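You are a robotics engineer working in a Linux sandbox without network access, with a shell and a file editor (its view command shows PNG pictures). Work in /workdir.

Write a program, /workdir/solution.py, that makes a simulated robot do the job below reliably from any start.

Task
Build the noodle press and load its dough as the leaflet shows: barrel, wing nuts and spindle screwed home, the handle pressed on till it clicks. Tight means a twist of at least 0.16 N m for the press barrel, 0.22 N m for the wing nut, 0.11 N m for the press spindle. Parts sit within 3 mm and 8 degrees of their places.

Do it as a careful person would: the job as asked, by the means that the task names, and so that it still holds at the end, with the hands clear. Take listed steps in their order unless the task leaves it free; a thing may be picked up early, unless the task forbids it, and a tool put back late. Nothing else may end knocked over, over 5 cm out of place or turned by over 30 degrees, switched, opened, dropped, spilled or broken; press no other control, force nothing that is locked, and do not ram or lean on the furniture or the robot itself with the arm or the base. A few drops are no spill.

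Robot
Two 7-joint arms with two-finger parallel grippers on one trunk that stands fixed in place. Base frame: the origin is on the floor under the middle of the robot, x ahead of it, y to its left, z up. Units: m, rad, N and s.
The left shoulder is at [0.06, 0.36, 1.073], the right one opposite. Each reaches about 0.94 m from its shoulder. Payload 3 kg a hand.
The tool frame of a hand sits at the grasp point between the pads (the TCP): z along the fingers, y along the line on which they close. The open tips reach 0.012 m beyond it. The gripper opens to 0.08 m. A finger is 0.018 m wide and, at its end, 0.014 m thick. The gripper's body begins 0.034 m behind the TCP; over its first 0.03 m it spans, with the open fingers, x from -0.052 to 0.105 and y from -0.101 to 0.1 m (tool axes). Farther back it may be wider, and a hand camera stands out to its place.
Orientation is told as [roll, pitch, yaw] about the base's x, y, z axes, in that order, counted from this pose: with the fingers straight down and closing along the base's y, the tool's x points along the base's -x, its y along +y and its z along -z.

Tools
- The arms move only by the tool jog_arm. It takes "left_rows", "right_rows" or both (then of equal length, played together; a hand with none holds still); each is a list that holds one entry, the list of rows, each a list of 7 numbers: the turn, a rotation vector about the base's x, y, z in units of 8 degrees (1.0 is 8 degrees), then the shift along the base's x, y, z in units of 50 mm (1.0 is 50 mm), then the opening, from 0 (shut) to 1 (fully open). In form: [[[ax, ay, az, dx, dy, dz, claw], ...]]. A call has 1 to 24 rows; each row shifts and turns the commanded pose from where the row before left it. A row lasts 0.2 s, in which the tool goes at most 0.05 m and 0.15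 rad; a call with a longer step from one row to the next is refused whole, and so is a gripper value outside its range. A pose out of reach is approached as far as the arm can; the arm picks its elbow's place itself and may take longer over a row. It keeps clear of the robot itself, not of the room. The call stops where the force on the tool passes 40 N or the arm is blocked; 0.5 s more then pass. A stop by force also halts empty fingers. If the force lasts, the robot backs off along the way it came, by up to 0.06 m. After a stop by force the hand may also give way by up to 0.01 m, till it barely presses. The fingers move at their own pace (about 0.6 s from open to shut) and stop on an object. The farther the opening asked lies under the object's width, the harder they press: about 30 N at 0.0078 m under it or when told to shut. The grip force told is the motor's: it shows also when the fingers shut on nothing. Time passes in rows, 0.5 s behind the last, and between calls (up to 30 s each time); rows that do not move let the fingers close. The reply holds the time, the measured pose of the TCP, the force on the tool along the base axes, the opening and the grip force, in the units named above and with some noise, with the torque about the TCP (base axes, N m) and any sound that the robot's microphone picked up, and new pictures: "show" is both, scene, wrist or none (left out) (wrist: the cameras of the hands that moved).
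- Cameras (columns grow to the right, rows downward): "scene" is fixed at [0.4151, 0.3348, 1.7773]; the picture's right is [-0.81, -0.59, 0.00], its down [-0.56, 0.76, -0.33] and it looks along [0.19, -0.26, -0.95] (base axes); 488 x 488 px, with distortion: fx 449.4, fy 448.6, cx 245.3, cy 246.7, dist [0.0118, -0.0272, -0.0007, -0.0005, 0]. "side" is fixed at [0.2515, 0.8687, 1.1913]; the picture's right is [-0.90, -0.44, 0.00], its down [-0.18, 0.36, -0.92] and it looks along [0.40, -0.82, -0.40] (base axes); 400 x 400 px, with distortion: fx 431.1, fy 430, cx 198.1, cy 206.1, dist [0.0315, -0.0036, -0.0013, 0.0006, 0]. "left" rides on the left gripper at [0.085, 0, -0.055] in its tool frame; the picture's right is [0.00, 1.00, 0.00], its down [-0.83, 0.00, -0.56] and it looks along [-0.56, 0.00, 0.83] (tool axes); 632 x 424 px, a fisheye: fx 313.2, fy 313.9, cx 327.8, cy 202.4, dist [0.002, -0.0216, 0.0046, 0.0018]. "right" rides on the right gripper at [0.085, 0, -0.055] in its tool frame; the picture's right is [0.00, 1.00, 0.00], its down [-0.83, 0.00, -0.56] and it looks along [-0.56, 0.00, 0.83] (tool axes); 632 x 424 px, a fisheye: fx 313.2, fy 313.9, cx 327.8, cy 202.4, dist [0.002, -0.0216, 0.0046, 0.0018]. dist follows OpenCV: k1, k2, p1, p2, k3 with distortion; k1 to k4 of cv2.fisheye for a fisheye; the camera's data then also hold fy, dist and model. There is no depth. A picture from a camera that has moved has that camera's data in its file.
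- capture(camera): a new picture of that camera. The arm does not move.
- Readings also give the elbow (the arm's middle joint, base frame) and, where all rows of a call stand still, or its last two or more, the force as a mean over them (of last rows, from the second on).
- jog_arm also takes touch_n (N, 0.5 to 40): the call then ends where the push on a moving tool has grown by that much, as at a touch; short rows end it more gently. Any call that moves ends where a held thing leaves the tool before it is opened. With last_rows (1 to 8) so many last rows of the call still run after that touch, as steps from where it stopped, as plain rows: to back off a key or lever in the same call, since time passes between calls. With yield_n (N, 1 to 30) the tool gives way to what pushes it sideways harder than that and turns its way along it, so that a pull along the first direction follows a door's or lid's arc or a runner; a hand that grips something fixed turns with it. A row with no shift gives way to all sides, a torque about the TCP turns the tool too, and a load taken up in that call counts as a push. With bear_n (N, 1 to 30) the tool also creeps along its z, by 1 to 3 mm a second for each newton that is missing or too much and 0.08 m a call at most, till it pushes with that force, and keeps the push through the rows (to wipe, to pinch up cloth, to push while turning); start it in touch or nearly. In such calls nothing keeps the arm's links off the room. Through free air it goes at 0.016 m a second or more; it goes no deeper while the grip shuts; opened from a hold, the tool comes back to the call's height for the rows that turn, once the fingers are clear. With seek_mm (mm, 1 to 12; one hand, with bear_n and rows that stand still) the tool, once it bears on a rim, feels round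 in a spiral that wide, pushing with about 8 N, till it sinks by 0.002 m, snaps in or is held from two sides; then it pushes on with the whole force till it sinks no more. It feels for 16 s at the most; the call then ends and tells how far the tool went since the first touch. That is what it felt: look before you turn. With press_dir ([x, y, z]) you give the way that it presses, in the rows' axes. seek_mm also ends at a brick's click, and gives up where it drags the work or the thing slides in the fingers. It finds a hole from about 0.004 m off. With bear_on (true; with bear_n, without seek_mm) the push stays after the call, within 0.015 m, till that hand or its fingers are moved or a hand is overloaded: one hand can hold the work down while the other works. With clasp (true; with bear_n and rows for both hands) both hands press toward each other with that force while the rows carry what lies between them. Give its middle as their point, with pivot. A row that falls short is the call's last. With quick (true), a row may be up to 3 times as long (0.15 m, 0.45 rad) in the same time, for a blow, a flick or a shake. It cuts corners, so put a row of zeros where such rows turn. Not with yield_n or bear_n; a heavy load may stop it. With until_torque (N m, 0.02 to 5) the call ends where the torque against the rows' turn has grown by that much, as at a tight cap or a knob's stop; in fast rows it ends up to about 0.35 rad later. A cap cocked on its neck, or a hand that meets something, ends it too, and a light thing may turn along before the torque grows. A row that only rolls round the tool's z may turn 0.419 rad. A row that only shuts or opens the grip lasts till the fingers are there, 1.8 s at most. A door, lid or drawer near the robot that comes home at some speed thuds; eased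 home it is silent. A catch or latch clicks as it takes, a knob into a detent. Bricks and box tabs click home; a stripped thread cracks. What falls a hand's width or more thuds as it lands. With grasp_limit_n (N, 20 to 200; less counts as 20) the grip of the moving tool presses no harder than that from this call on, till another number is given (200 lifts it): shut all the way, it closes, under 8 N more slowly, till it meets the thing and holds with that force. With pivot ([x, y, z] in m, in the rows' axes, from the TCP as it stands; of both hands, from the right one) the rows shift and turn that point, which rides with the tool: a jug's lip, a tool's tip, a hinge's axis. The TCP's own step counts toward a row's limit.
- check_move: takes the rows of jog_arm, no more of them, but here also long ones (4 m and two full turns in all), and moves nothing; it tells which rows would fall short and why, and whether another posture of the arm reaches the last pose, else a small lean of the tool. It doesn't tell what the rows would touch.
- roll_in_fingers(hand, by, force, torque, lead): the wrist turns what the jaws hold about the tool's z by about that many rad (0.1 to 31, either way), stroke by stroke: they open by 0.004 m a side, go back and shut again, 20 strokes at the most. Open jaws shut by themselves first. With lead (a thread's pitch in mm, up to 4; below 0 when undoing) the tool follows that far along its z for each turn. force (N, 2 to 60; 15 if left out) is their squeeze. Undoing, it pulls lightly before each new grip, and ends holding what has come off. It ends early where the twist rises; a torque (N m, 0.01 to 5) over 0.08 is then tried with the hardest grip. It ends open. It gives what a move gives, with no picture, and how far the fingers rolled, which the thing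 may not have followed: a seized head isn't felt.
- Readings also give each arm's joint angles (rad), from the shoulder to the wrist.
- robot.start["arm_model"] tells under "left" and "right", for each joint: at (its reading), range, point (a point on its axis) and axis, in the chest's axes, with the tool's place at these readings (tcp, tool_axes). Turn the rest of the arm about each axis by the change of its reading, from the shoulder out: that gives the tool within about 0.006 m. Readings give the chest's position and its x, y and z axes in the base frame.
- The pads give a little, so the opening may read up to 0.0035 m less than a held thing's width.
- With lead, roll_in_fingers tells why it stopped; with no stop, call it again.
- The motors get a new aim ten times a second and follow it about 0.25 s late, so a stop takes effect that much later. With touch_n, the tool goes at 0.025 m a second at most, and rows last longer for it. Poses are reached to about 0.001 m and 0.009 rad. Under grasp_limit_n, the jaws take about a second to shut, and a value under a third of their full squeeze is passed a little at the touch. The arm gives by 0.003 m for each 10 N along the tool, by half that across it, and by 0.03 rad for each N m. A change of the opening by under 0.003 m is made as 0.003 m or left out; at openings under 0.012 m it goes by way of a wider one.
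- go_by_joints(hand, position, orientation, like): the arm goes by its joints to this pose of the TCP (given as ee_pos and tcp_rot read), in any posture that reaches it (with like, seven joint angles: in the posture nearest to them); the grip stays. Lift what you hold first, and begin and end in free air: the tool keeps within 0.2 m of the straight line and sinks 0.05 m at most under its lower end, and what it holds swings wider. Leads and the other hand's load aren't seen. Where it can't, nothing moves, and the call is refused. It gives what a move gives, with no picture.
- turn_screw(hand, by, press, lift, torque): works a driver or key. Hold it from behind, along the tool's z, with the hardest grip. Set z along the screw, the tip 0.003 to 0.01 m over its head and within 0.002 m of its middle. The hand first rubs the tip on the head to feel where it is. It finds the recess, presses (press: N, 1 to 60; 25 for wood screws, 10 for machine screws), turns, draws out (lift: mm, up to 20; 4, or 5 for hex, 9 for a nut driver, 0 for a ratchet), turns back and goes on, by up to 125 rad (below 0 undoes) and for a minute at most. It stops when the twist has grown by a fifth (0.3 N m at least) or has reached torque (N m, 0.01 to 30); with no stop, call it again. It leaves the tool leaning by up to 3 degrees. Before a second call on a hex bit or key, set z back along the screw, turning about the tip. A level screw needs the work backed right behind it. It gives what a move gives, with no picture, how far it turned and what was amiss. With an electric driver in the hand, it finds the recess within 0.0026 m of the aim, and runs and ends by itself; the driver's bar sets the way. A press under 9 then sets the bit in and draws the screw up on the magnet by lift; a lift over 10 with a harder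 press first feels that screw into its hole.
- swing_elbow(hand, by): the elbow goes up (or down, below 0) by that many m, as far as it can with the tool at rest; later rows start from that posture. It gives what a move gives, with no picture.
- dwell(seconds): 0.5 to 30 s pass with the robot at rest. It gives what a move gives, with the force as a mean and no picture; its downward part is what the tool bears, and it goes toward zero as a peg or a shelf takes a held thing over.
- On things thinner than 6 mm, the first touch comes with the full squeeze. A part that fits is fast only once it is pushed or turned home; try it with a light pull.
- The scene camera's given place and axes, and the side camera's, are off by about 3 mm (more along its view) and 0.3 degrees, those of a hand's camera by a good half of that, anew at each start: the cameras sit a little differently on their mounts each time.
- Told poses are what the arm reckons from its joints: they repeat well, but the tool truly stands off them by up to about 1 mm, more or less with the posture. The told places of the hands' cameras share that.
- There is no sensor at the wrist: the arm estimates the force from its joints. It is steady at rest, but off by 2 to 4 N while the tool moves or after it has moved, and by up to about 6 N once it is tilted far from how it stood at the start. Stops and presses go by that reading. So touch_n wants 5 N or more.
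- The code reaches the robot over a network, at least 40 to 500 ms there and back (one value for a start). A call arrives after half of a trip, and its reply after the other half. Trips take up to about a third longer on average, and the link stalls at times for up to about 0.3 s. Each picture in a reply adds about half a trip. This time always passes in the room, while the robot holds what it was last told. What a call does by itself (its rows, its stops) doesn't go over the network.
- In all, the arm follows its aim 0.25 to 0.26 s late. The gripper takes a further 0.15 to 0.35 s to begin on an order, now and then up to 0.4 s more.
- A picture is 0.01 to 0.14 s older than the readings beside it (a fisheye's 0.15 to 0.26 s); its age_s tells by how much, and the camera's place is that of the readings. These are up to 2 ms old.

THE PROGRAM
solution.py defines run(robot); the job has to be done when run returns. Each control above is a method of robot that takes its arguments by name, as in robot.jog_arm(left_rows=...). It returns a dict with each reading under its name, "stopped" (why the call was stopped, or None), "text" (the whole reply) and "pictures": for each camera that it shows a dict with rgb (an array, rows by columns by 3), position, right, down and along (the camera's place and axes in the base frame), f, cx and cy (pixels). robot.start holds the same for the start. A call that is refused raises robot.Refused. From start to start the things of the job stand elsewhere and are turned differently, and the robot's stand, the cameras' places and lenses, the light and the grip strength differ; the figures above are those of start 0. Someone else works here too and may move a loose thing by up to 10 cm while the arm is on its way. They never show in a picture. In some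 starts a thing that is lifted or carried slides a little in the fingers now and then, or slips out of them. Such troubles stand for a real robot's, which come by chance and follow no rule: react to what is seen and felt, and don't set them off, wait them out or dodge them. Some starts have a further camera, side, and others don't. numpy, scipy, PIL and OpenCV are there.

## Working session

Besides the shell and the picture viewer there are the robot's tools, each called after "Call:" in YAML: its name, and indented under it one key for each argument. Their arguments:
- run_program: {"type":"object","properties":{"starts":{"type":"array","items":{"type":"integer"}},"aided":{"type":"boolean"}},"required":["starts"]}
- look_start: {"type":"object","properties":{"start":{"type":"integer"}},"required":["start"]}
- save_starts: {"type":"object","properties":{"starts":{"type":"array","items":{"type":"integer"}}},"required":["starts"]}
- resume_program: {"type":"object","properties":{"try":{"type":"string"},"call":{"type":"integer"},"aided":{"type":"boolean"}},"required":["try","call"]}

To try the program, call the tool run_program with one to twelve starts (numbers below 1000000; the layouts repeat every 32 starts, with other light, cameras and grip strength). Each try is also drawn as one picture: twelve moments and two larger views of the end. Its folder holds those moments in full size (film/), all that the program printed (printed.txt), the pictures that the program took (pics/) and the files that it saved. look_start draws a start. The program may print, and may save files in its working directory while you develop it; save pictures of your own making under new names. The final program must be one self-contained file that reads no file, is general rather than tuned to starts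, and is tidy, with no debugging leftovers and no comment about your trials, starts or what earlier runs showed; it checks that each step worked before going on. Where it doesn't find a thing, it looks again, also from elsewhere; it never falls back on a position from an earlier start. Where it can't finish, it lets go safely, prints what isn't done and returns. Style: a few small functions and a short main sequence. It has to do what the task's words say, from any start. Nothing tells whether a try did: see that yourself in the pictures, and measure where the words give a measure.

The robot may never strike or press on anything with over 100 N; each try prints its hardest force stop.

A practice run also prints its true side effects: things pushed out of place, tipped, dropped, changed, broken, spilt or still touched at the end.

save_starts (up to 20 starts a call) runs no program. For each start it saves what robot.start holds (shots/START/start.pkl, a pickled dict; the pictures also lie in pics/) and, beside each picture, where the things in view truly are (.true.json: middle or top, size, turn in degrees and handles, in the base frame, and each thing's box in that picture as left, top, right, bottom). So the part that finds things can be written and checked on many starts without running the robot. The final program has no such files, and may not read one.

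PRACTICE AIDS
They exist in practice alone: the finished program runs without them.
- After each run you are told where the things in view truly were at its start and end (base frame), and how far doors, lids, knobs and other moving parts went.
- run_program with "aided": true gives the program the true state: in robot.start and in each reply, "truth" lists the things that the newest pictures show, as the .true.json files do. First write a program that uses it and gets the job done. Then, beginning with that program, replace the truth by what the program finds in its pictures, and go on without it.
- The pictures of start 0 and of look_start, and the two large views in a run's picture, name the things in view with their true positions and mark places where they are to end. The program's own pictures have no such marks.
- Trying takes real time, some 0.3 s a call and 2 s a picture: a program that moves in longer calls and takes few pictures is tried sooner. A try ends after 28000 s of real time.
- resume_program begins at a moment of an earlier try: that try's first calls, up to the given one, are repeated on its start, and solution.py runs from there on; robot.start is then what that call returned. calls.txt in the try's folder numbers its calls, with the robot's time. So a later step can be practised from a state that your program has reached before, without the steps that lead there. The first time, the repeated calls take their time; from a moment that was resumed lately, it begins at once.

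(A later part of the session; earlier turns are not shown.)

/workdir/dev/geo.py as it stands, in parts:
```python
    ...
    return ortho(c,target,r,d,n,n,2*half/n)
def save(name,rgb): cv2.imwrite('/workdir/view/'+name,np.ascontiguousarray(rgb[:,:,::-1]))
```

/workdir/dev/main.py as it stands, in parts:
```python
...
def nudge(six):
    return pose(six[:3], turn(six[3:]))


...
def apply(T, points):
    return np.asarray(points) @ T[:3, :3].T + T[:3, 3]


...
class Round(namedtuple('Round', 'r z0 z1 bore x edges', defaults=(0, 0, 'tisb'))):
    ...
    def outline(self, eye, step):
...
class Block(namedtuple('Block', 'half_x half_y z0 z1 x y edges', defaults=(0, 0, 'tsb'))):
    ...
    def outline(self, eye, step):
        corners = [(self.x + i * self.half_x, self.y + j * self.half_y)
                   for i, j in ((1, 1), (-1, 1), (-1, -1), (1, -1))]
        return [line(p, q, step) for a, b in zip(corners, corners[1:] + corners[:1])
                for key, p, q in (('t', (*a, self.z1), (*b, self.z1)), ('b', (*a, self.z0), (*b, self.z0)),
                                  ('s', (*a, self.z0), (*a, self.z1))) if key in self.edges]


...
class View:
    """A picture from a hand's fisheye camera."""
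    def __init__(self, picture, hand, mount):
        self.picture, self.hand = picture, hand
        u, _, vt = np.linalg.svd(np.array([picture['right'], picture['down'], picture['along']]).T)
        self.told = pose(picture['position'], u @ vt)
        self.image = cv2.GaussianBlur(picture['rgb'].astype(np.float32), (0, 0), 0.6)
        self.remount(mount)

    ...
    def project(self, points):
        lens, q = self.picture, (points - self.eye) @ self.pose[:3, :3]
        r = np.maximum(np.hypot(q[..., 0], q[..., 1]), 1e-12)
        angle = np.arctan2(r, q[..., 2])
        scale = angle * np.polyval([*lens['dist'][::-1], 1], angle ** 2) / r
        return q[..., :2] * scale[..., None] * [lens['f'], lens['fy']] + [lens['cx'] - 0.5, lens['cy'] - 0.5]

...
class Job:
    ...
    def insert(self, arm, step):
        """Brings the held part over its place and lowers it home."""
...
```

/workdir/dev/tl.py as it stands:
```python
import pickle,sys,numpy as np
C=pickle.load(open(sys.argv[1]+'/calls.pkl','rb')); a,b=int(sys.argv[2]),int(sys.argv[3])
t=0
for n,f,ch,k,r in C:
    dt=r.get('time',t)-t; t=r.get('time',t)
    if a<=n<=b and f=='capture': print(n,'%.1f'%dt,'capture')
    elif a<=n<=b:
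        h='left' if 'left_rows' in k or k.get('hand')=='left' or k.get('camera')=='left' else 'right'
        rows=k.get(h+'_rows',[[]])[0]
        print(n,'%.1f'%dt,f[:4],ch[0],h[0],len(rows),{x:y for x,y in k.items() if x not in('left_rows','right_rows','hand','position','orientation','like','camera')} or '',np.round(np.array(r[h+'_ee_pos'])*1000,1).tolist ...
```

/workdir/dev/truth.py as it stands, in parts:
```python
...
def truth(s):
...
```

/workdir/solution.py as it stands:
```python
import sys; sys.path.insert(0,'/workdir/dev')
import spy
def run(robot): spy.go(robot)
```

```bash
cd /workdir; for r in 011 012 013; do echo == $r; cat runs/${r}_start5/solution.py | head -50; cut -c1-60,130-330 runs/${r}_start5/printed.txt | head -40; done
```

```text
== 011
import sys; sys.path.insert(0,'/workdir/dev')
from exp import *
def run(robot):
    robot=Spy(robot); L=Arm(robot,'left'); R=Arm(robot,'right'); ims=[]
    R.opening=.058
    R.move(tool((.4,-.117,1.0))); R.move(tool((.4,-.117,.8))); R.settle(tool((.4,-.117,.769)))
    for w in (.040,.039,.038,.037,.036,.035):
        R.grip(w); say(R,'grip %.3f'%w); R.move(R.now,rest=3); say(R,'  later'); R.grip(.05)
    ims.append(draw(R.look(),[],[.4,-.117,.756],.05))
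    R.move(raised(R.now,.1)); tr(R,'dough lump')
    measure.sheet(ims,'t.png',1)
#8 grip 0.040 p=[400.1, -116.9, 769.0] r=[0.002, -0.002, 0.0hand): the held thing left the tool; the commanded pose is now the measured one
#9   later p=[400.1, -116.9, 769.0] r=[0.002, -0.002, 0.003]
#11 grip 0.039 p=[400.1, -116.9, 768.9] r=[0.002, -0.002, 0. hand): the held thing left the tool; the commanded pose is now the measured one
#12   later p=[400.1, -116.9, 768.9] r=[0.002, -0.002, 0.003
#14 grip 0.038 p=[400.1, -116.9, 768.8] r=[0.002, -0.002, 0.
#15   later p=[400.1, -116.9, 768.8] r=[0.002, -0.002, 0.003
#17 grip 0.037 p=[400.1, -116.9, 768.7] r=[0.002, -0.002, 0.
#18   later p=[400.1, -116.9, 768.7] r=[0.002, -0.002, 0.003
#20 grip 0.036 p=[400.4, -117.4, 769.3] r=[0.0, -0.002, 0.00and): the held thing left the tool; the commanded pose is now the measured one
#21   later p=[400.4, -117.4, 769.2] r=[0.002, -0.002, 0.003
#23 grip 0.035 p=[400.4, -117.4, 769.1] r=[0.002, -0.002, 0.
#24   later p=[400.4, -117.4, 769.1] r=[0.002, -0.002, 0.003
   truth [([0.4, -0.117, 0.756], -99.0, 0, [0.744, 0.768]), 
== 012
import sys; sys.path.insert(0,'/workdir/dev')
from exp import *
def run(robot):
    robot=Spy(robot); L=Arm(robot,'left'); R=Arm(robot,'right'); ims=[]
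    R.opening=.058
    R.move(tool((.4,-.117,1.0))); R.move(tool((.4,-.117,.8))); R.settle(tool((.4,-.117,.769)))
    for k in range(8):
        R.grip(.0465)
        for w in (.043,.040,.0368):
            R.grip(w); say(R,'grip %.4f'%w)
        R.grip(.055)
    ims.append(draw(R.look(),[],[.4,-.117,.756],.05))
    R.move(raised(R.now,.1)); R.move(tool((.4,-.192,.85))); R.settle(tool((.4,-.192,.769)))
    R.grip(0,grasp_limit_n=20); say(R,'20N'); R.grip(.055)
    for w in (.043,.040,.0368,.033,.03):
        R.grip(w); say(R,'grip %.4f'%w)
    R.grip(.055); R.move(raised(R.now,.02)); ims.append(draw(R.look(),[],[.4,-.192,.756],.05))
    R.move(raised(R.now,.1)); tr(R,'dough lump')
    measure.sheet(ims,'t.png',2)
#9 grip 0.0430 p=[399.8, -117.0, 768.6] r=[-0.002, 0.007, 0.
#10 grip 0.0400 p=[399.9, -117.4, 768.5] r=[-0.002, 0.007, 0
#11 grip 0.0368 p=[399.9, -117.4, 768.5] r=[-0.002, 0.007, 0ht hand): the held thing left the tool; the commanded pose is now the measured one
#14 grip 0.0430 p=[399.9, -117.3, 768.5] r=[-0.002, 0.007, 0
#15 grip 0.0400 p=[399.9, -117.4, 768.5] r=[-0.002, 0.007, 0t hand): the held thing left the tool; the commanded pose is now the measured one
#16 grip 0.0368 p=[399.9, -117.3, 768.5] r=[-0.002, 0.007, 0ht hand): the held thing left the tool; the commanded pose is now the measured one
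#19 grip 0.0430 p=[399.9, -117.3, 768.5] r=[-0.002, 0.007, 0
#20 grip 0.0400 p=[399.9, -117.3, 768.5] r=[-0.002, 0.007, 0
#21 grip 0.0368 p=[399.9, -117.4, 768.4] r=[-0.002, 0.007, 0ht hand): the held thing left the tool; the commanded pose is now the measured one
#24 grip 0.0430 p=[399.9, -117.4, 768.4] r=[-0.002, 0.007, 0
#25 grip 0.0400 p=[399.9, -117.4, 768.4] r=[-0.002, 0.007, 0
#26 grip 0.0368 p=[399.9, -117.4, 768.4] r=[-0.002, 0.007, 0ht hand): the held thing left the tool; the commanded pose is now the measured one
#29 grip 0.0430 p=[399.9, -117.3, 768.4] r=[-0.002, 0.007, 0
#30 grip 0.0400 p=[399.9, -117.3, 768.4] r=[-0.002, 0.007, 0
#31 grip 0.0368 p=[399.9, -117.3, 768.4] r=[-0.002, 0.007, 0ht hand): the held thing left the tool; the commanded pose is now the measured one
#34 grip 0.0430 p=[399.9, -117.4, 768.4] r=[-0.002, 0.007, 0
#35 grip 0.0400 p=[399.9, -117.3, 768.4] r=[-0.002, 0.007, 0
#36 grip 0.0368 p=[399.9, -117.4, 768.4] r=[-0.002, 0.007, 0ht hand): the held thing left the tool; the commanded pose is now the measured one
#39 grip 0.0430 p=[399.9, -117.3, 768.4] r=[-0.002, 0.007, 0
#40 grip 0.0400 p=[399.9, -117.3, 768.4] r=[-0.002, 0.007, 0
#41 grip 0.0368 p=[399.9, -117.4, 768.4] r=[-0.002, 0.007, 0ght hand): the held thing left the tool; the commanded pose is now the measured one
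#44 grip 0.0430 p=[399.9, -117.4, 768.4] r=[-0.002, 0.007, 0
#45 grip 0.0400 p=[399.9, -117.3, 768.4] r=[-0.002, 0.007, 0
#46 grip 0.0368 p=[399.9, -117.3, 768.4] r=[-0.002, 0.007, 0ht hand): the held thing left the tool; the commanded pose is now the measured one
#56 20N p=[400.4, -192.0, 769.6] r=[0.0, -0.002, 0.003] F=[0
#58 grip 0.0430 p=[400.3, -191.9, 768.9] r=[0.0, -0.002, 0.0
#59 grip 0.0400 p=[400.3, -191.9, 768.9] r=[0.0, -0.002, 0.0
#60 grip 0.0368 p=[400.3, -191.9, 768.8] r=[0.0, 0.0, 0.003]nd): the held thing left the tool; the commanded pose is now the measured one
#61 grip 0.0330 p=[400.3, -192.0, 769.5] r=[-0.002, -0.002, ht hand): the held thing left the tool; the commanded pose is now the measured one
#62 grip 0.0300 p=[400.8, -192.0, 771.7] r=[-0.001, -0.007, ht hand): the held thing left the tool; the commanded pose is now the measured one
   truth [([0.399, -0.117, 0.756], -95.0, 0, [0.744, 0.768])
== 013
import sys; sys.path.insert(0,'/workdir/dev')
from exp import *
def run(robot):
    robot=Spy(robot); L=Arm(robot,'left'); R=Arm(robot,'right'); ims=[]
    R.opening=.058
    R.move(tool((.4,-.117,1.0))); R.move(tool((.4,-.117,.8))); R.settle(tool((.4,-.117,.765)))
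    for w in (.041,.040,.039,.038):
        R.grip(w+.0032); R.grip(w); say(R,'grip %.4f'%w); R.move(raised(R.now,.01),step=.005,rest=3); say(R,'up'); tr(R,'dough lump'); R.move(raised(R.now,-.01),step=.005); R.grip(.055)
    R.move(raised(R.now,.02)); ims.append(draw(R.look(),[],[.4,-.117,.756],.05))
    R.move(raised(R.now,.1)); R.move(tool((.4,-.192,.85))); R.settle(tool((.4,-.192,.765)))
    R.grip(0); say(R,'30N'); R.move(R.now,rest=10); say(R,'30N');  ims.append(draw(R.look(),[],[.4,-.192,.756],.05)); R.grip(.055)
    R.move(raised(R.now,.02)); ims.append(draw(R.look(),[],[.4,-.192,.756],.05))
    R.move(raised(R.now,.1)); tr(R,'dough lump')
    measure.sheet(ims,'t.png',3)
#9 grip 0.0410 p=[400.3, -116.8, 765.1] r=[0.0, 0.0, 0.0] F=
#10 up p=[400.2, -116.8, 775.0] r=[0.0, 0.0, 0.0] F=[0.7, -0
   truth [([0.4, -0.117, 0.765], -90.0, 0, [0.752, 0.777]), 
#15 grip 0.0400 p=[401.0, -116.3, 765.2] r=[0.0, 0.0, 0.0] F the held thing left the tool; the commanded pose is now the measured one
#16 up p=[400.9, -116.4, 775.0] r=[0.0, 0.0, 0.0] F=[0.8, -0
   truth [([0.4, -0.116, 0.766], -90.0, 0, [0.754, 0.778]), 
#21 grip 0.0390 p=[401.1, -116.3, 764.7] r=[-0.002, 0.0, 0.0and): the held thing left the tool; the commanded pose is now the measured one
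#22 up p=[401.2, -116.2, 774.3] r=[0.0, 0.0, 0.0] F=[0.3, 0.
   truth [([0.401, -0.116, 0.765], -90.0, 0, [0.753, 0.777])
#27 grip 0.0380 p=[401.3, -116.0, 764.7] r=[-0.002, 0.0, 0.0nd): the held thing left the tool; the commanded pose is now the measured one
#28 up p=[401.4, -115.9, 774.6] r=[-0.002, 0.0, 0.0] F=[0.4,
   truth [([0.401, -0.116, 0.766], -90.0, 0, [0.754, 0.778])
#41 30N p=[399.8, -192.2, 765.4] r=[-0.002, 0.0, 0.0] F=[0.7
#42 30N p=[399.8, -192.2, 765.4] r=[-0.002, 0.0, 0.0] F=[0.5
   truth [([0.401, -0.116, 0.756], -90.0, 0, [0.744, 0.768])
```

```bash
cd /workdir; for r in 011 012 013; do echo == $r; grep -o '^#[0-9]* *[a-zA-Z0-9]* *[0-9.]*\|w=[0-9.]* g=[0-9.]*' runs/${r}_start5/printed.txt | paste - - | head -34; done
cat > dev/tf.py <<'E'
"""Reloads the fits of a run: load(run) -> list of dicts with View objects."""
import sys,pickle,glob,json
sys.path.insert(0,'/workdir/dev')
from main import *
import main as M
from PIL import Image
def pics(run):
    out={}
    for f in glob.glob(run+'/pics/*.json'):
        if 'true' in f: continue
        d=json.load(open(f)); out[tuple(np.round(d['position'],4))+tuple(np.round(d['along'],4))]=f[:-5]+'.png'
    return out
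def mkview(P,v):
    n,pic,hand,T=v; pic=dict(pic)
    f=P[tuple(np.round(pic['position'],4))+tuple(np.round(pic['along'],4))]
    pic['rgb']=np.array(Image.open(f).convert('RGB')); V=View(pic,hand,np.zeros(6)); V.pose=T; V.eye=T[:3,3]; V.file=f
    return V
def load(run,tags=None,kinds=None):
    P=pics(run); F=[f for f in pickle.load(open(run+'/fits.pkl','rb')) if (not tags or f['tag'] in tags) and (not kinds or f['kind'] in kinds)]
    for f in F: f['n']=f['views'][-1][0]; f['V']=[mkview(P,v) for v in f['views']]
    return F
def crop(V,items,centre,r,size=420,others=()):
    c=V.project(np.array(centre,float)); half=r*313/norm(centre-V.eye); k=size/2/half
    A=np.array([[k,0,size/2-k*c[0]],[0,k,size/2-k*c[1]]])
    im=cv2.warpAffine(V.picture['rgb'],A,(size,size),flags=cv2.INTER_CUBIC)
    for (shape,T),col in zip(items,[(255,0,0),(0,255,0),(0,255,255),(255,0,255)]):
        for p in V.project(apply(T,V.outline(shape,T,others)[:,:3])): cv2.circle(im,tuple(np.round(A@[*p,1]).astype(int).tolist()),1,col,-1)
    return im
def sheet(ims,name,cols=3):
    ims=list(ims)
    while len(ims)%cols: ims.append(0*ims[0])
    Image.fromarray(np.vstack([np.hstack(ims[i:i+cols]) for i in range(0,len(ims),cols)])).save('/workdir/view/'+name)
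def label(im,t): cv2.putText(im,t,(4,16),0,.5,(255,255,0),1); return im
def mm(v): return np.round(np.asarray(v)*1000,1).tolist()
def fmt(T): return '%s%s'%(mm(T[:3,3]),np.round(Rotation.from_matrix(T[:3,:3]).as_euler('xyz',degrees=True),1).tolist())
E
cat > /tmp/a.py <<'E'
import sys; sys.path.insert(0,'/workdir/dev')
from tf import *
ims=[]
for f in load('runs/025_start0',['measure_hold'],['dough'])+load('runs/025_start1',['measure_hold'],['dough'])[:1]:
    ims.append(label(crop(f['V'][0],[(f['shape'],f['T0']),(f['shape'],f['T'])],f['T'][:3,3]+[0,0,.01],.04),'hold %d'%f['n']))
for f in load('runs/025_start0',['inspect'],['dough','barrel']):
    ims.append(label(crop(f['V'][0],[(f['shape'],f['T'])],f['T'][:3,3]+[0,0,.03],.07),'insp %d'%f['n']))
sheet(ims,'a.png')
E
python3 /tmp/a.py
```

```text
== 011
#8 grip 0.040	w=0.0393 g=2
#9   later 	w=0.0393 g=2
#11 grip 0.039	w=0.0390 g=1
#12   later 	w=0.0390 g=2
#14 grip 0.038	w=0.0385 g=2
#15   later 	w=0.0385 g=2
#17 grip 0.037	w=0.0375 g=3
#18   later 	w=0.0375 g=3
#20 grip 0.036	w=0.0302 g=12
#21   later 	w=0.0360 g=0
#23 grip 0.035	w=0.0355 g=2
#24   later 	w=0.0355 g=2
== 012
#9 grip 0.0430	w=0.0430 g=0
#10 grip 0.0400	w=0.0403 g=1
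#11 grip 0.0368	w=0.0365 g=3
#14 grip 0.0430	w=0.0435 g=0
#15 grip 0.0400	w=0.0393 g=1
#16 grip 0.0368	w=0.0333 g=18
#19 grip 0.0430	w=0.0435 g=0
#20 grip 0.0400	w=0.0405 g=0
#21 grip 0.0368	w=0.0362 g=2
#24 grip 0.0430	w=0.0432 g=0
#25 grip 0.0400	w=0.0403 g=0
#26 grip 0.0368	w=0.0367 g=1
#29 grip 0.0430	w=0.0428 g=0
#30 grip 0.0400	w=0.0398 g=0
#31 grip 0.0368	w=0.0362 g=1
#34 grip 0.0430	w=0.0432 g=0
#35 grip 0.0400	w=0.0403 g=0
#36 grip 0.0368	w=0.0360 g=2
#39 grip 0.0430	w=0.0430 g=0
#40 grip 0.0400	w=0.0400 g=0
#41 grip 0.0368	w=0.0305 g=10
#44 grip 0.0430	w=0.0432 g=0
#45 grip 0.0400	w=0.0403 g=0
#46 grip 0.0368	w=0.0367 g=1
#56 20N 	w=0.0343 g=8
#58 grip 0.0430	w=0.0435 g=0
#59 grip 0.0400	w=0.0405 g=0
#60 grip 0.0368	w=0.0370 g=1
#61 grip 0.0330	w=0.0280 g=14
#62 grip 0.0300	w=0.0297 g=0
== 013
#9 grip 0.0410	w=0.0340 g=8
#10 up 	w=0.0413 g=1
#15 grip 0.0400	w=0.0390 g=1
#16 up 	w=0.0390 g=2
#21 grip 0.0390	w=0.0325 g=10
#22 up 	w=0.0390 g=2
#27 grip 0.0380	w=0.0375 g=2
#28 up 	w=0.0375 g=2
#41 30N 	w=0.0215 g=25
#42 30N 	w=0.0168 g=19
```

View /workdir/view/a.png

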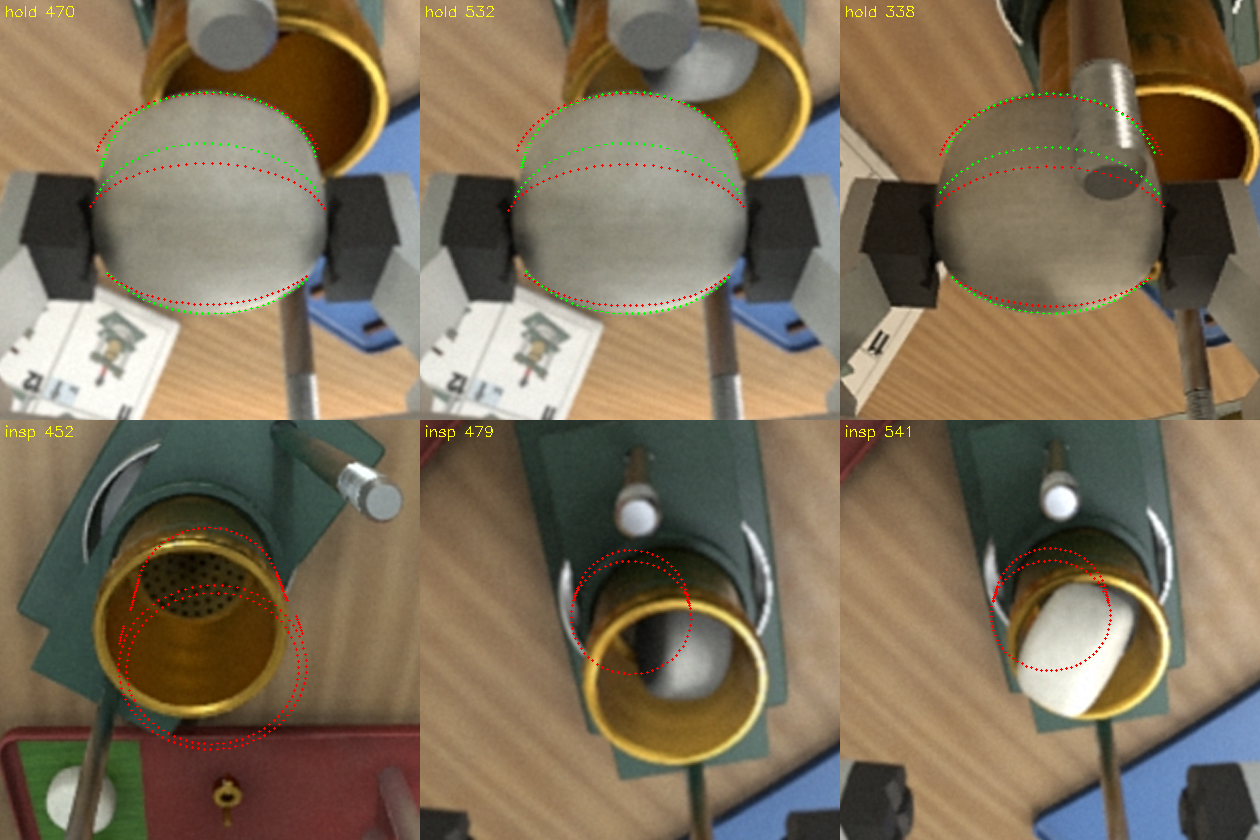

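```bash
cd /workdir
cat > /tmp/a.py <<'E'
import sys; sys.path.insert(0,'/workdir/dev')
from tf import *
from truth import truth
ims=[]
F=load('runs/025_start1',['locate','measure_hold','inspect'],['cradle'])
for f in F: print(f['tag'],f['n'],fmt(f['T0']),fmt(f['T']),'%.2f'%f['score'])
for f in F[-3:]:
  for V in f['V']:
    ims.append(label(crop(V,[(f['shape'],f['T0']),(f['shape'],f['T'])],f['T'][:3,3]+[0,0,.01],.09,620,f['others']),'%s %d'%(f['tag'],f['n'])))
sheet(ims,'a.png',2)
print([t for t in truth(1) if 'cradle' in t['name'] or 'leaf' in t['name']] if isinstance(truth(1),list) else {k:v for k,v in truth(1).items() if 'cradle' in k or 'leaf' in k})
E
python3 /tmp/a.py; cat dev/truth.py
```

```text
locate 90 [473.5, 178.2, 738.6][0.7, 0.7, 136.2] [473.9, 181.6, 746.3][-4.9, -1.5, 135.4] 0.39
locate 92 [473.9, 181.6, 746.3][-5.0, -1.6, 135.4] [473.5, 181.5, 747.0][-5.0, -1.9, 135.5] 0.34
measure_hold 105 [660.5, 58.1, 939.7][-0.0, 0.0, 113.9] [658.7, 57.2, 938.8][5.0, -0.2, 114.3] 0.29
inspect 116 [661.0, 58.6, 800.0][0.0, 0.0, 114.0] [661.2, 58.1, 800.7][0.0, 0.0, 114.0] 0.56
[{'name': 'barrel cradle', 'centre': [0.474, 0.181, 0.76], 'size': [0.15, 0.068, 0.019], 'yaw': -44.0, 'tilt': 8, 'foot_top_z': [0.74, 0.781], 'box': [181, 260, 260, 288]}]
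import json,glob,sys
def truth(s):
    th={}
    best=None
    for c in ['scene','left','right','side']:
        try: d=json.load(open(f'/workdir/shots/{s}/pics/000_{c}.true.json'))
        except: continue
        for t in d['things']:
            th[(t['name'],tuple(t['centre']))]=t
    return sorted(th.values(),key=lambda t:t['name'])
if __name__=='__main__':
    import pickle
    for s in range(32):
        d=pickle.load(open(f'/workdir/shots/{s}/start.pkl','rb'))
        print('==',s,d['left_ee_pos'],d['right_ee_pos'],d['chest position'],list(d['pictures']))
        for t in truth(s):
            print('   %-14s'%t['name'],t['centre'],t['size'],t['yaw'],t['tilt'],t['foot_top_z'],{k:v for k,v in t.items() if k not in('name','centre','size','yaw','tilt','foot_top_z','box')} or '')
```

View /workdir/view/a.png

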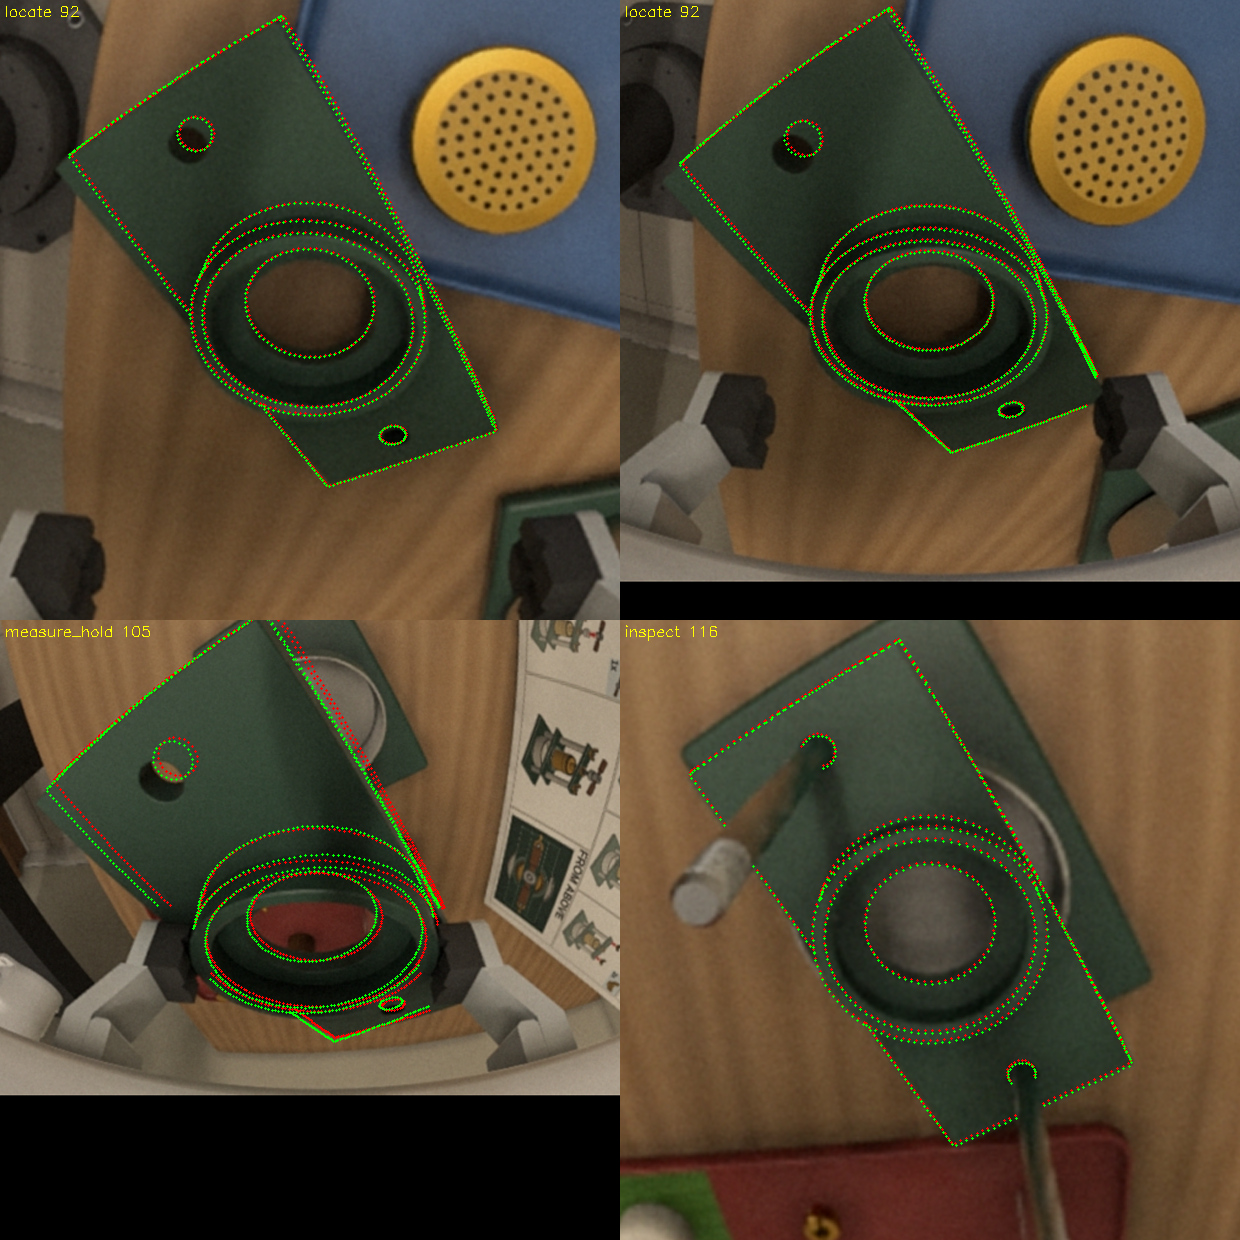

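```bash
cd /workdir; cat > /tmp/a.py <<'E'
import sys,time; sys.path.insert(0,'/workdir/dev')
from tf import *
from truth import truth
def search(shape,T,views,slack,others=(),start=3,about=None,good=.55):
    best=fit(shape,T,views,slack,others,start,about); n=1
    for six in [s*row for row in np.diag(slack) if row.any() for s in (1,-1)]:
        if best[1]>good: break
        frame=best[0] if about is None else about; n+=1
        best=max(best,fit(shape,frame@nudge(six)@inv(frame)@best[0],views,slack,others,start,about),key=lambda e:e[1])
    return best+(n,)
for run in ('runs/025_start1','runs/025_start0'):
  for f in load(run,['locate','measure_hold'],['cradle','barrel','bowl']):
    if f['tag']=='locate' and f['kind']!='cradle': continue
    t=time.process_time(); T,s,n=search(f['shape'],f['T0'],f['V'],f['slack'],f['others'],f['start'],f['about'],.6)
    print(f['tag'],f['kind'],f['n'],fmt(f['T']),'%.2f'%f['score'],'->',fmt(T),'%.2f'%s,n,'%.2fs'%(time.process_time()-t))
print([t for t in truth(1) if 'leaf' in t['name'] or 'stand' in t['name']], sorted({t['name'] for t in truth(1)}))
E
python3 /tmp/a.py; cat dev/summ.py
```

```text
measure_hold bowl 76 [661.0, 57.0, 776.2][-0.7, -1.0, -26.5] 0.50 -> [660.6, 57.1, 776.4][0.3, 0.2, -25.6] 0.62 3 0.09s
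locate cradle 90 [473.9, 181.6, 746.3][-4.9, -1.5, 135.4] 0.39 -> [473.7, 181.8, 752.0][-5.5, -5.8, 136.1] 0.62 6 0.67s
locate cradle 92 [473.5, 181.5, 747.0][-5.0, -1.9, 135.5] 0.34 -> [473.5, 181.6, 752.0][-5.4, -5.7, 136.1] 0.52 13 3.18s
measure_hold cradle 105 [658.7, 57.2, 938.8][5.0, -0.2, 114.3] 0.29 -> [658.7, 57.3, 940.2][8.0, -2.5, 114.2] 0.36 13 0.95s
measure_hold barrel 159 [661.5, 58.0, 837.0][-0.0, 0.1, -7.6] 0.56 -> [661.5, 58.0, 837.1][-0.0, 0.0, -7.6] 0.58 13 0.45s
measure_hold bowl 115 [675.5, 33.1, 775.3][-1.4, -0.6, -39.0] 0.60 -> [674.8, 33.2, 775.8][-0.4, 0.5, -38.6] 0.63 3 0.10s
locate cradle 127 [582.8, 163.4, 748.8][5.9, -3.8, 25.4] 0.75 -> [582.8, 163.4, 748.8][5.9, -3.8, 25.4] 0.75 1 0.12s
locate cradle 129 [582.8, 163.5, 748.9][5.9, -3.8, 25.4] 0.70 -> [582.8, 163.5, 748.9][5.9, -3.8, 25.4] 0.70 1 0.28s
measure_hold cradle 142 [676.3, 32.8, 939.4][0.5, -0.0, 91.8] 0.60 -> [676.3, 32.8, 939.4][0.5, -0.0, 91.8] 0.60 1 0.10s
measure_hold barrel 202 [676.3, 32.1, 836.2][-1.1, -0.9, -30.3] 0.46 -> [676.4, 32.5, 836.2][-0.1, -0.5, -30.1] 0.58 13 0.55s
[{'name': 'press stand', 'centre': [0.662, 0.059, 0.832], 'size': [0.17, 0.11, 0.184], 'yaw': -66.0, 'tilt': 0, 'foot_top_z': [0.74, 0.924], 'box': [112, 165, 172, 264]}] ['barrel cradle', 'dough lump', 'noodle bowl', 'noodle disc', 'press barrel', 'press bridge', 'press handle', 'press piston', 'press spindle', 'press stand', 'red tray', 'spacer tube', 'wing nut']
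import pickle,sys
sys.path.insert(0,'dev')
from truth import truth
for s in range(32):
    d=pickle.load(open(f'/workdir/shots/{s}/start.pkl','rb'))
    T=truth(s)
    def g(n):
        t=[t for t in T if t['name']==n]
        if not t: return '---'
        t=t[0]
        return '%.3f %6.3f %.3f y%4d t%2d'%(*t['centre'],t['yaw'],t['tilt'])
    print('%2d'%s,'side' if 'side' in d['pictures'] else '    ','ST',g('press stand')[:-4],'| CR',g('barrel cradle'),'| BR',g('press bridge'),'| BA',g('press barrel')[:-4],'| SP',g('press spindle')[:-4], len(T))
names=set()
for s in range(32):
    for t in truth(s): names.add((t['name'],tuple(t['size'])))
for n in sorted(names): print(n)
```

```bash
cd /workdir; cat > /tmp/a.py <<'E'
import sys,time; sys.path.insert(0,'/workdir/dev')
from tf import *
def search(shape,T,views,slack,others=(),start=3,about=None,good=.55):
    best=fit(shape,T,views,slack,others,start,about); n=1
    for six in [s*row for k in (1,.5) for row in np.diag(slack) if row.any() for s in (k,-k)]:
        if best[1]>good: break
        frame=best[0] if about is None else about; n+=1
        best=max(best,fit(shape,frame@nudge(six)@inv(frame)@best[0],views,slack,others,start,about),key=lambda e:e[1])
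    return best+(n,)
ims=[]
for run in ('runs/025_start1',):
  for f in load(run,['measure_hold'],['cradle']):
   for start in (4,6,8,12):
    t=time.process_time(); T,s,n=search(f['shape'],f['T0'],f['V'],(.003,.001,.002,.05,.08,.05),f['others'],start,f['about'],.6)
    print(start,f['tag'],f['kind'],f['n'],fmt(f['T']),'%.2f'%f['score'],'->',fmt(T),'%.2f'%s,n,'%.2fs'%(time.process_time()-t), fmt(inv(f['about'])@T@inv(f['T0'])@f['about']))
    ims.append(label(crop(f['V'][0],[(f['shape'],T)],f['T'][:3,3]+[0,0,.01],.09,620),'%d'%start))
sheet(ims[1:3],'a.png',2)
for run in ('runs/025_start1','runs/025_start0'):
  for f in load(run,['measure_hold'])[:9]:
    A=search(f['shape'],f['T0'],f['V'],(.003,.001,.002,0,0,0),(),6,f['about'],.6)
    B=search(f['shape'],f['T0'],f['V'],(.003,.001,.002,.03,.08,.05),(),6,f['about'],.6)
    d=lambda T: fmt(inv(f['about'])@T@inv(f['T0'])@f['about'])
    print(f['kind'],f['n'],'%.2f'%A[1],d(A[0]),'%.2f'%B[1],d(B[0]))
E
python3 /tmp/a.py
```

```text
4 measure_hold cradle 105 [658.7, 57.2, 938.8][5.0, -0.2, 114.3] 0.29 -> [659.8, 57.8, 944.8][-2.0, -3.3, 114.2] 0.53 25 1.62s [-2.2, -0.6, -5.0][0.0, 3.8, -0.2]
6 measure_hold cradle 105 [658.7, 57.2, 938.8][5.0, -0.2, 114.3] 0.29 -> [657.3, 56.6, 939.4][8.3, -1.6, 114.3] 0.37 25 1.66s [-0.7, 0.5, 0.6][8.0, -2.8, -0.7]
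8 measure_hold cradle 105 [658.7, 57.2, 938.8][5.0, -0.2, 114.3] 0.29 -> [658.7, 57.3, 940.2][8.0, -2.5, 114.2] 0.36 25 2.41s [-0.2, 1.9, -0.2][8.3, -1.8, -0.6]
12 measure_hold cradle 105 [658.7, 57.2, 938.8][5.0, -0.2, 114.3] 0.29 -> [659.8, 57.8, 944.8][-2.0, -3.3, 114.2] 0.53 25 3.47s [-2.2, -0.6, -5.0][0.0, 3.9, -0.2]
bowl 76 0.54 [-1.5, -0.8, -0.5][0.0, 0.0, -0.0] 0.61 [-1.9, -0.8, -0.1][-0.3, 0.7, -0.5]
cradle 105 0.33 [-0.9, -0.7, -7.7][0.0, 0.0, -0.0] 0.37 [-0.7, 0.5, 0.6][8.0, -2.7, -0.7]
disc 133 0.82 [0.9, 0.1, -1.9][0.0, 0.0, -0.0] 0.84 [0.6, 0.1, -1.6][0.2, -0.3, 0.0]
barrel 159 0.55 [-0.1, -0.1, -1.3][-0.0, 0.0, 0.0] 0.58 [0.0, -0.0, -1.3][0.2, -0.2, -0.1]
dough 338 0.32 [5.1, 2.3, -4.3][0.0, 0.0, -0.0] 0.58 [-2.0, -1.1, 3.7][-2.6, -12.8, -0.5]
dough 365 0.35 [4.7, 2.0, -5.0][0.0, 0.0, 0.0] 0.58 [-1.9, -0.8, 2.9][0.1, -13.2, -2.4]
piston 394 0.57 [-0.8, -0.5, -0.5][-0.0, 0.0, -0.0] 0.59 [-0.9, -0.5, -0.5][0.2, 0.4, -1.5]
piston 404 0.61 [-0.4, -0.1, -1.7][-0.0, 0.0, 0.0] 0.60 [-0.2, -0.1, -1.8][-0.1, -0.0, 0.2]
piston 417 0.49 [-0.8, 0.1, -1.1][-0.0, 0.0, 0.0] 0.56 [-0.5, -0.2, -1.2][-1.3, -0.8, -0.3]
bowl 115 0.59 [-0.2, -1.4, 0.0][-0.0, 0.0, -0.0] 0.63 [-1.9, -1.7, -0.7][0.9, 0.4, -0.1]
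cradle 142 0.58 [0.8, -0.7, -0.2][-0.0, 0.0, 0.0] 0.60 [0.7, -0.7, -0.4][-0.4, 0.4, 0.2]
disc 173 0.89 [0.5, -1.1, -1.1][0.0, 0.0, -0.0] 0.88 [0.3, -1.1, -0.9][0.0, -0.2, -0.0]
barrel 202 0.54 [-0.6, -1.1, -0.4][-0.0, 0.0, 0.0] 0.58 [-0.4, -1.1, -0.4][-0.2, -0.4, 2.8]
dough 470 0.40 [4.0, -1.6, -4.1][0.0, 0.0, 0.0] 0.60 [-1.6, 0.1, 2.7][-1.1, -10.5, -0.2]
dough 532 0.37 [3.4, -1.6, -3.4][0.0, 0.0, 0.0] 0.61 [-1.9, 0.2, 2.9][-1.1, -10.5, -0.2]
piston 561 0.68 [-2.2, 0.1, 1.8][0.0, 0.0, 0.0] 0.68 [-2.3, 0.1, 1.9][-0.1, 0.4, 0.2]
piston 574 0.65 [-1.2, -0.2, -2.1][0.0, 0.0, 0.0] 0.68 [-1.2, -0.4, -2.2][-0.8, -0.3, -0.0]
piston 587 0.52 [0.3, 0.2, -0.2][0.0, 0.0, 0.0] 0.67 [-1.1, -0.0, 0.2][-0.5, 3.6, 0.0]
```

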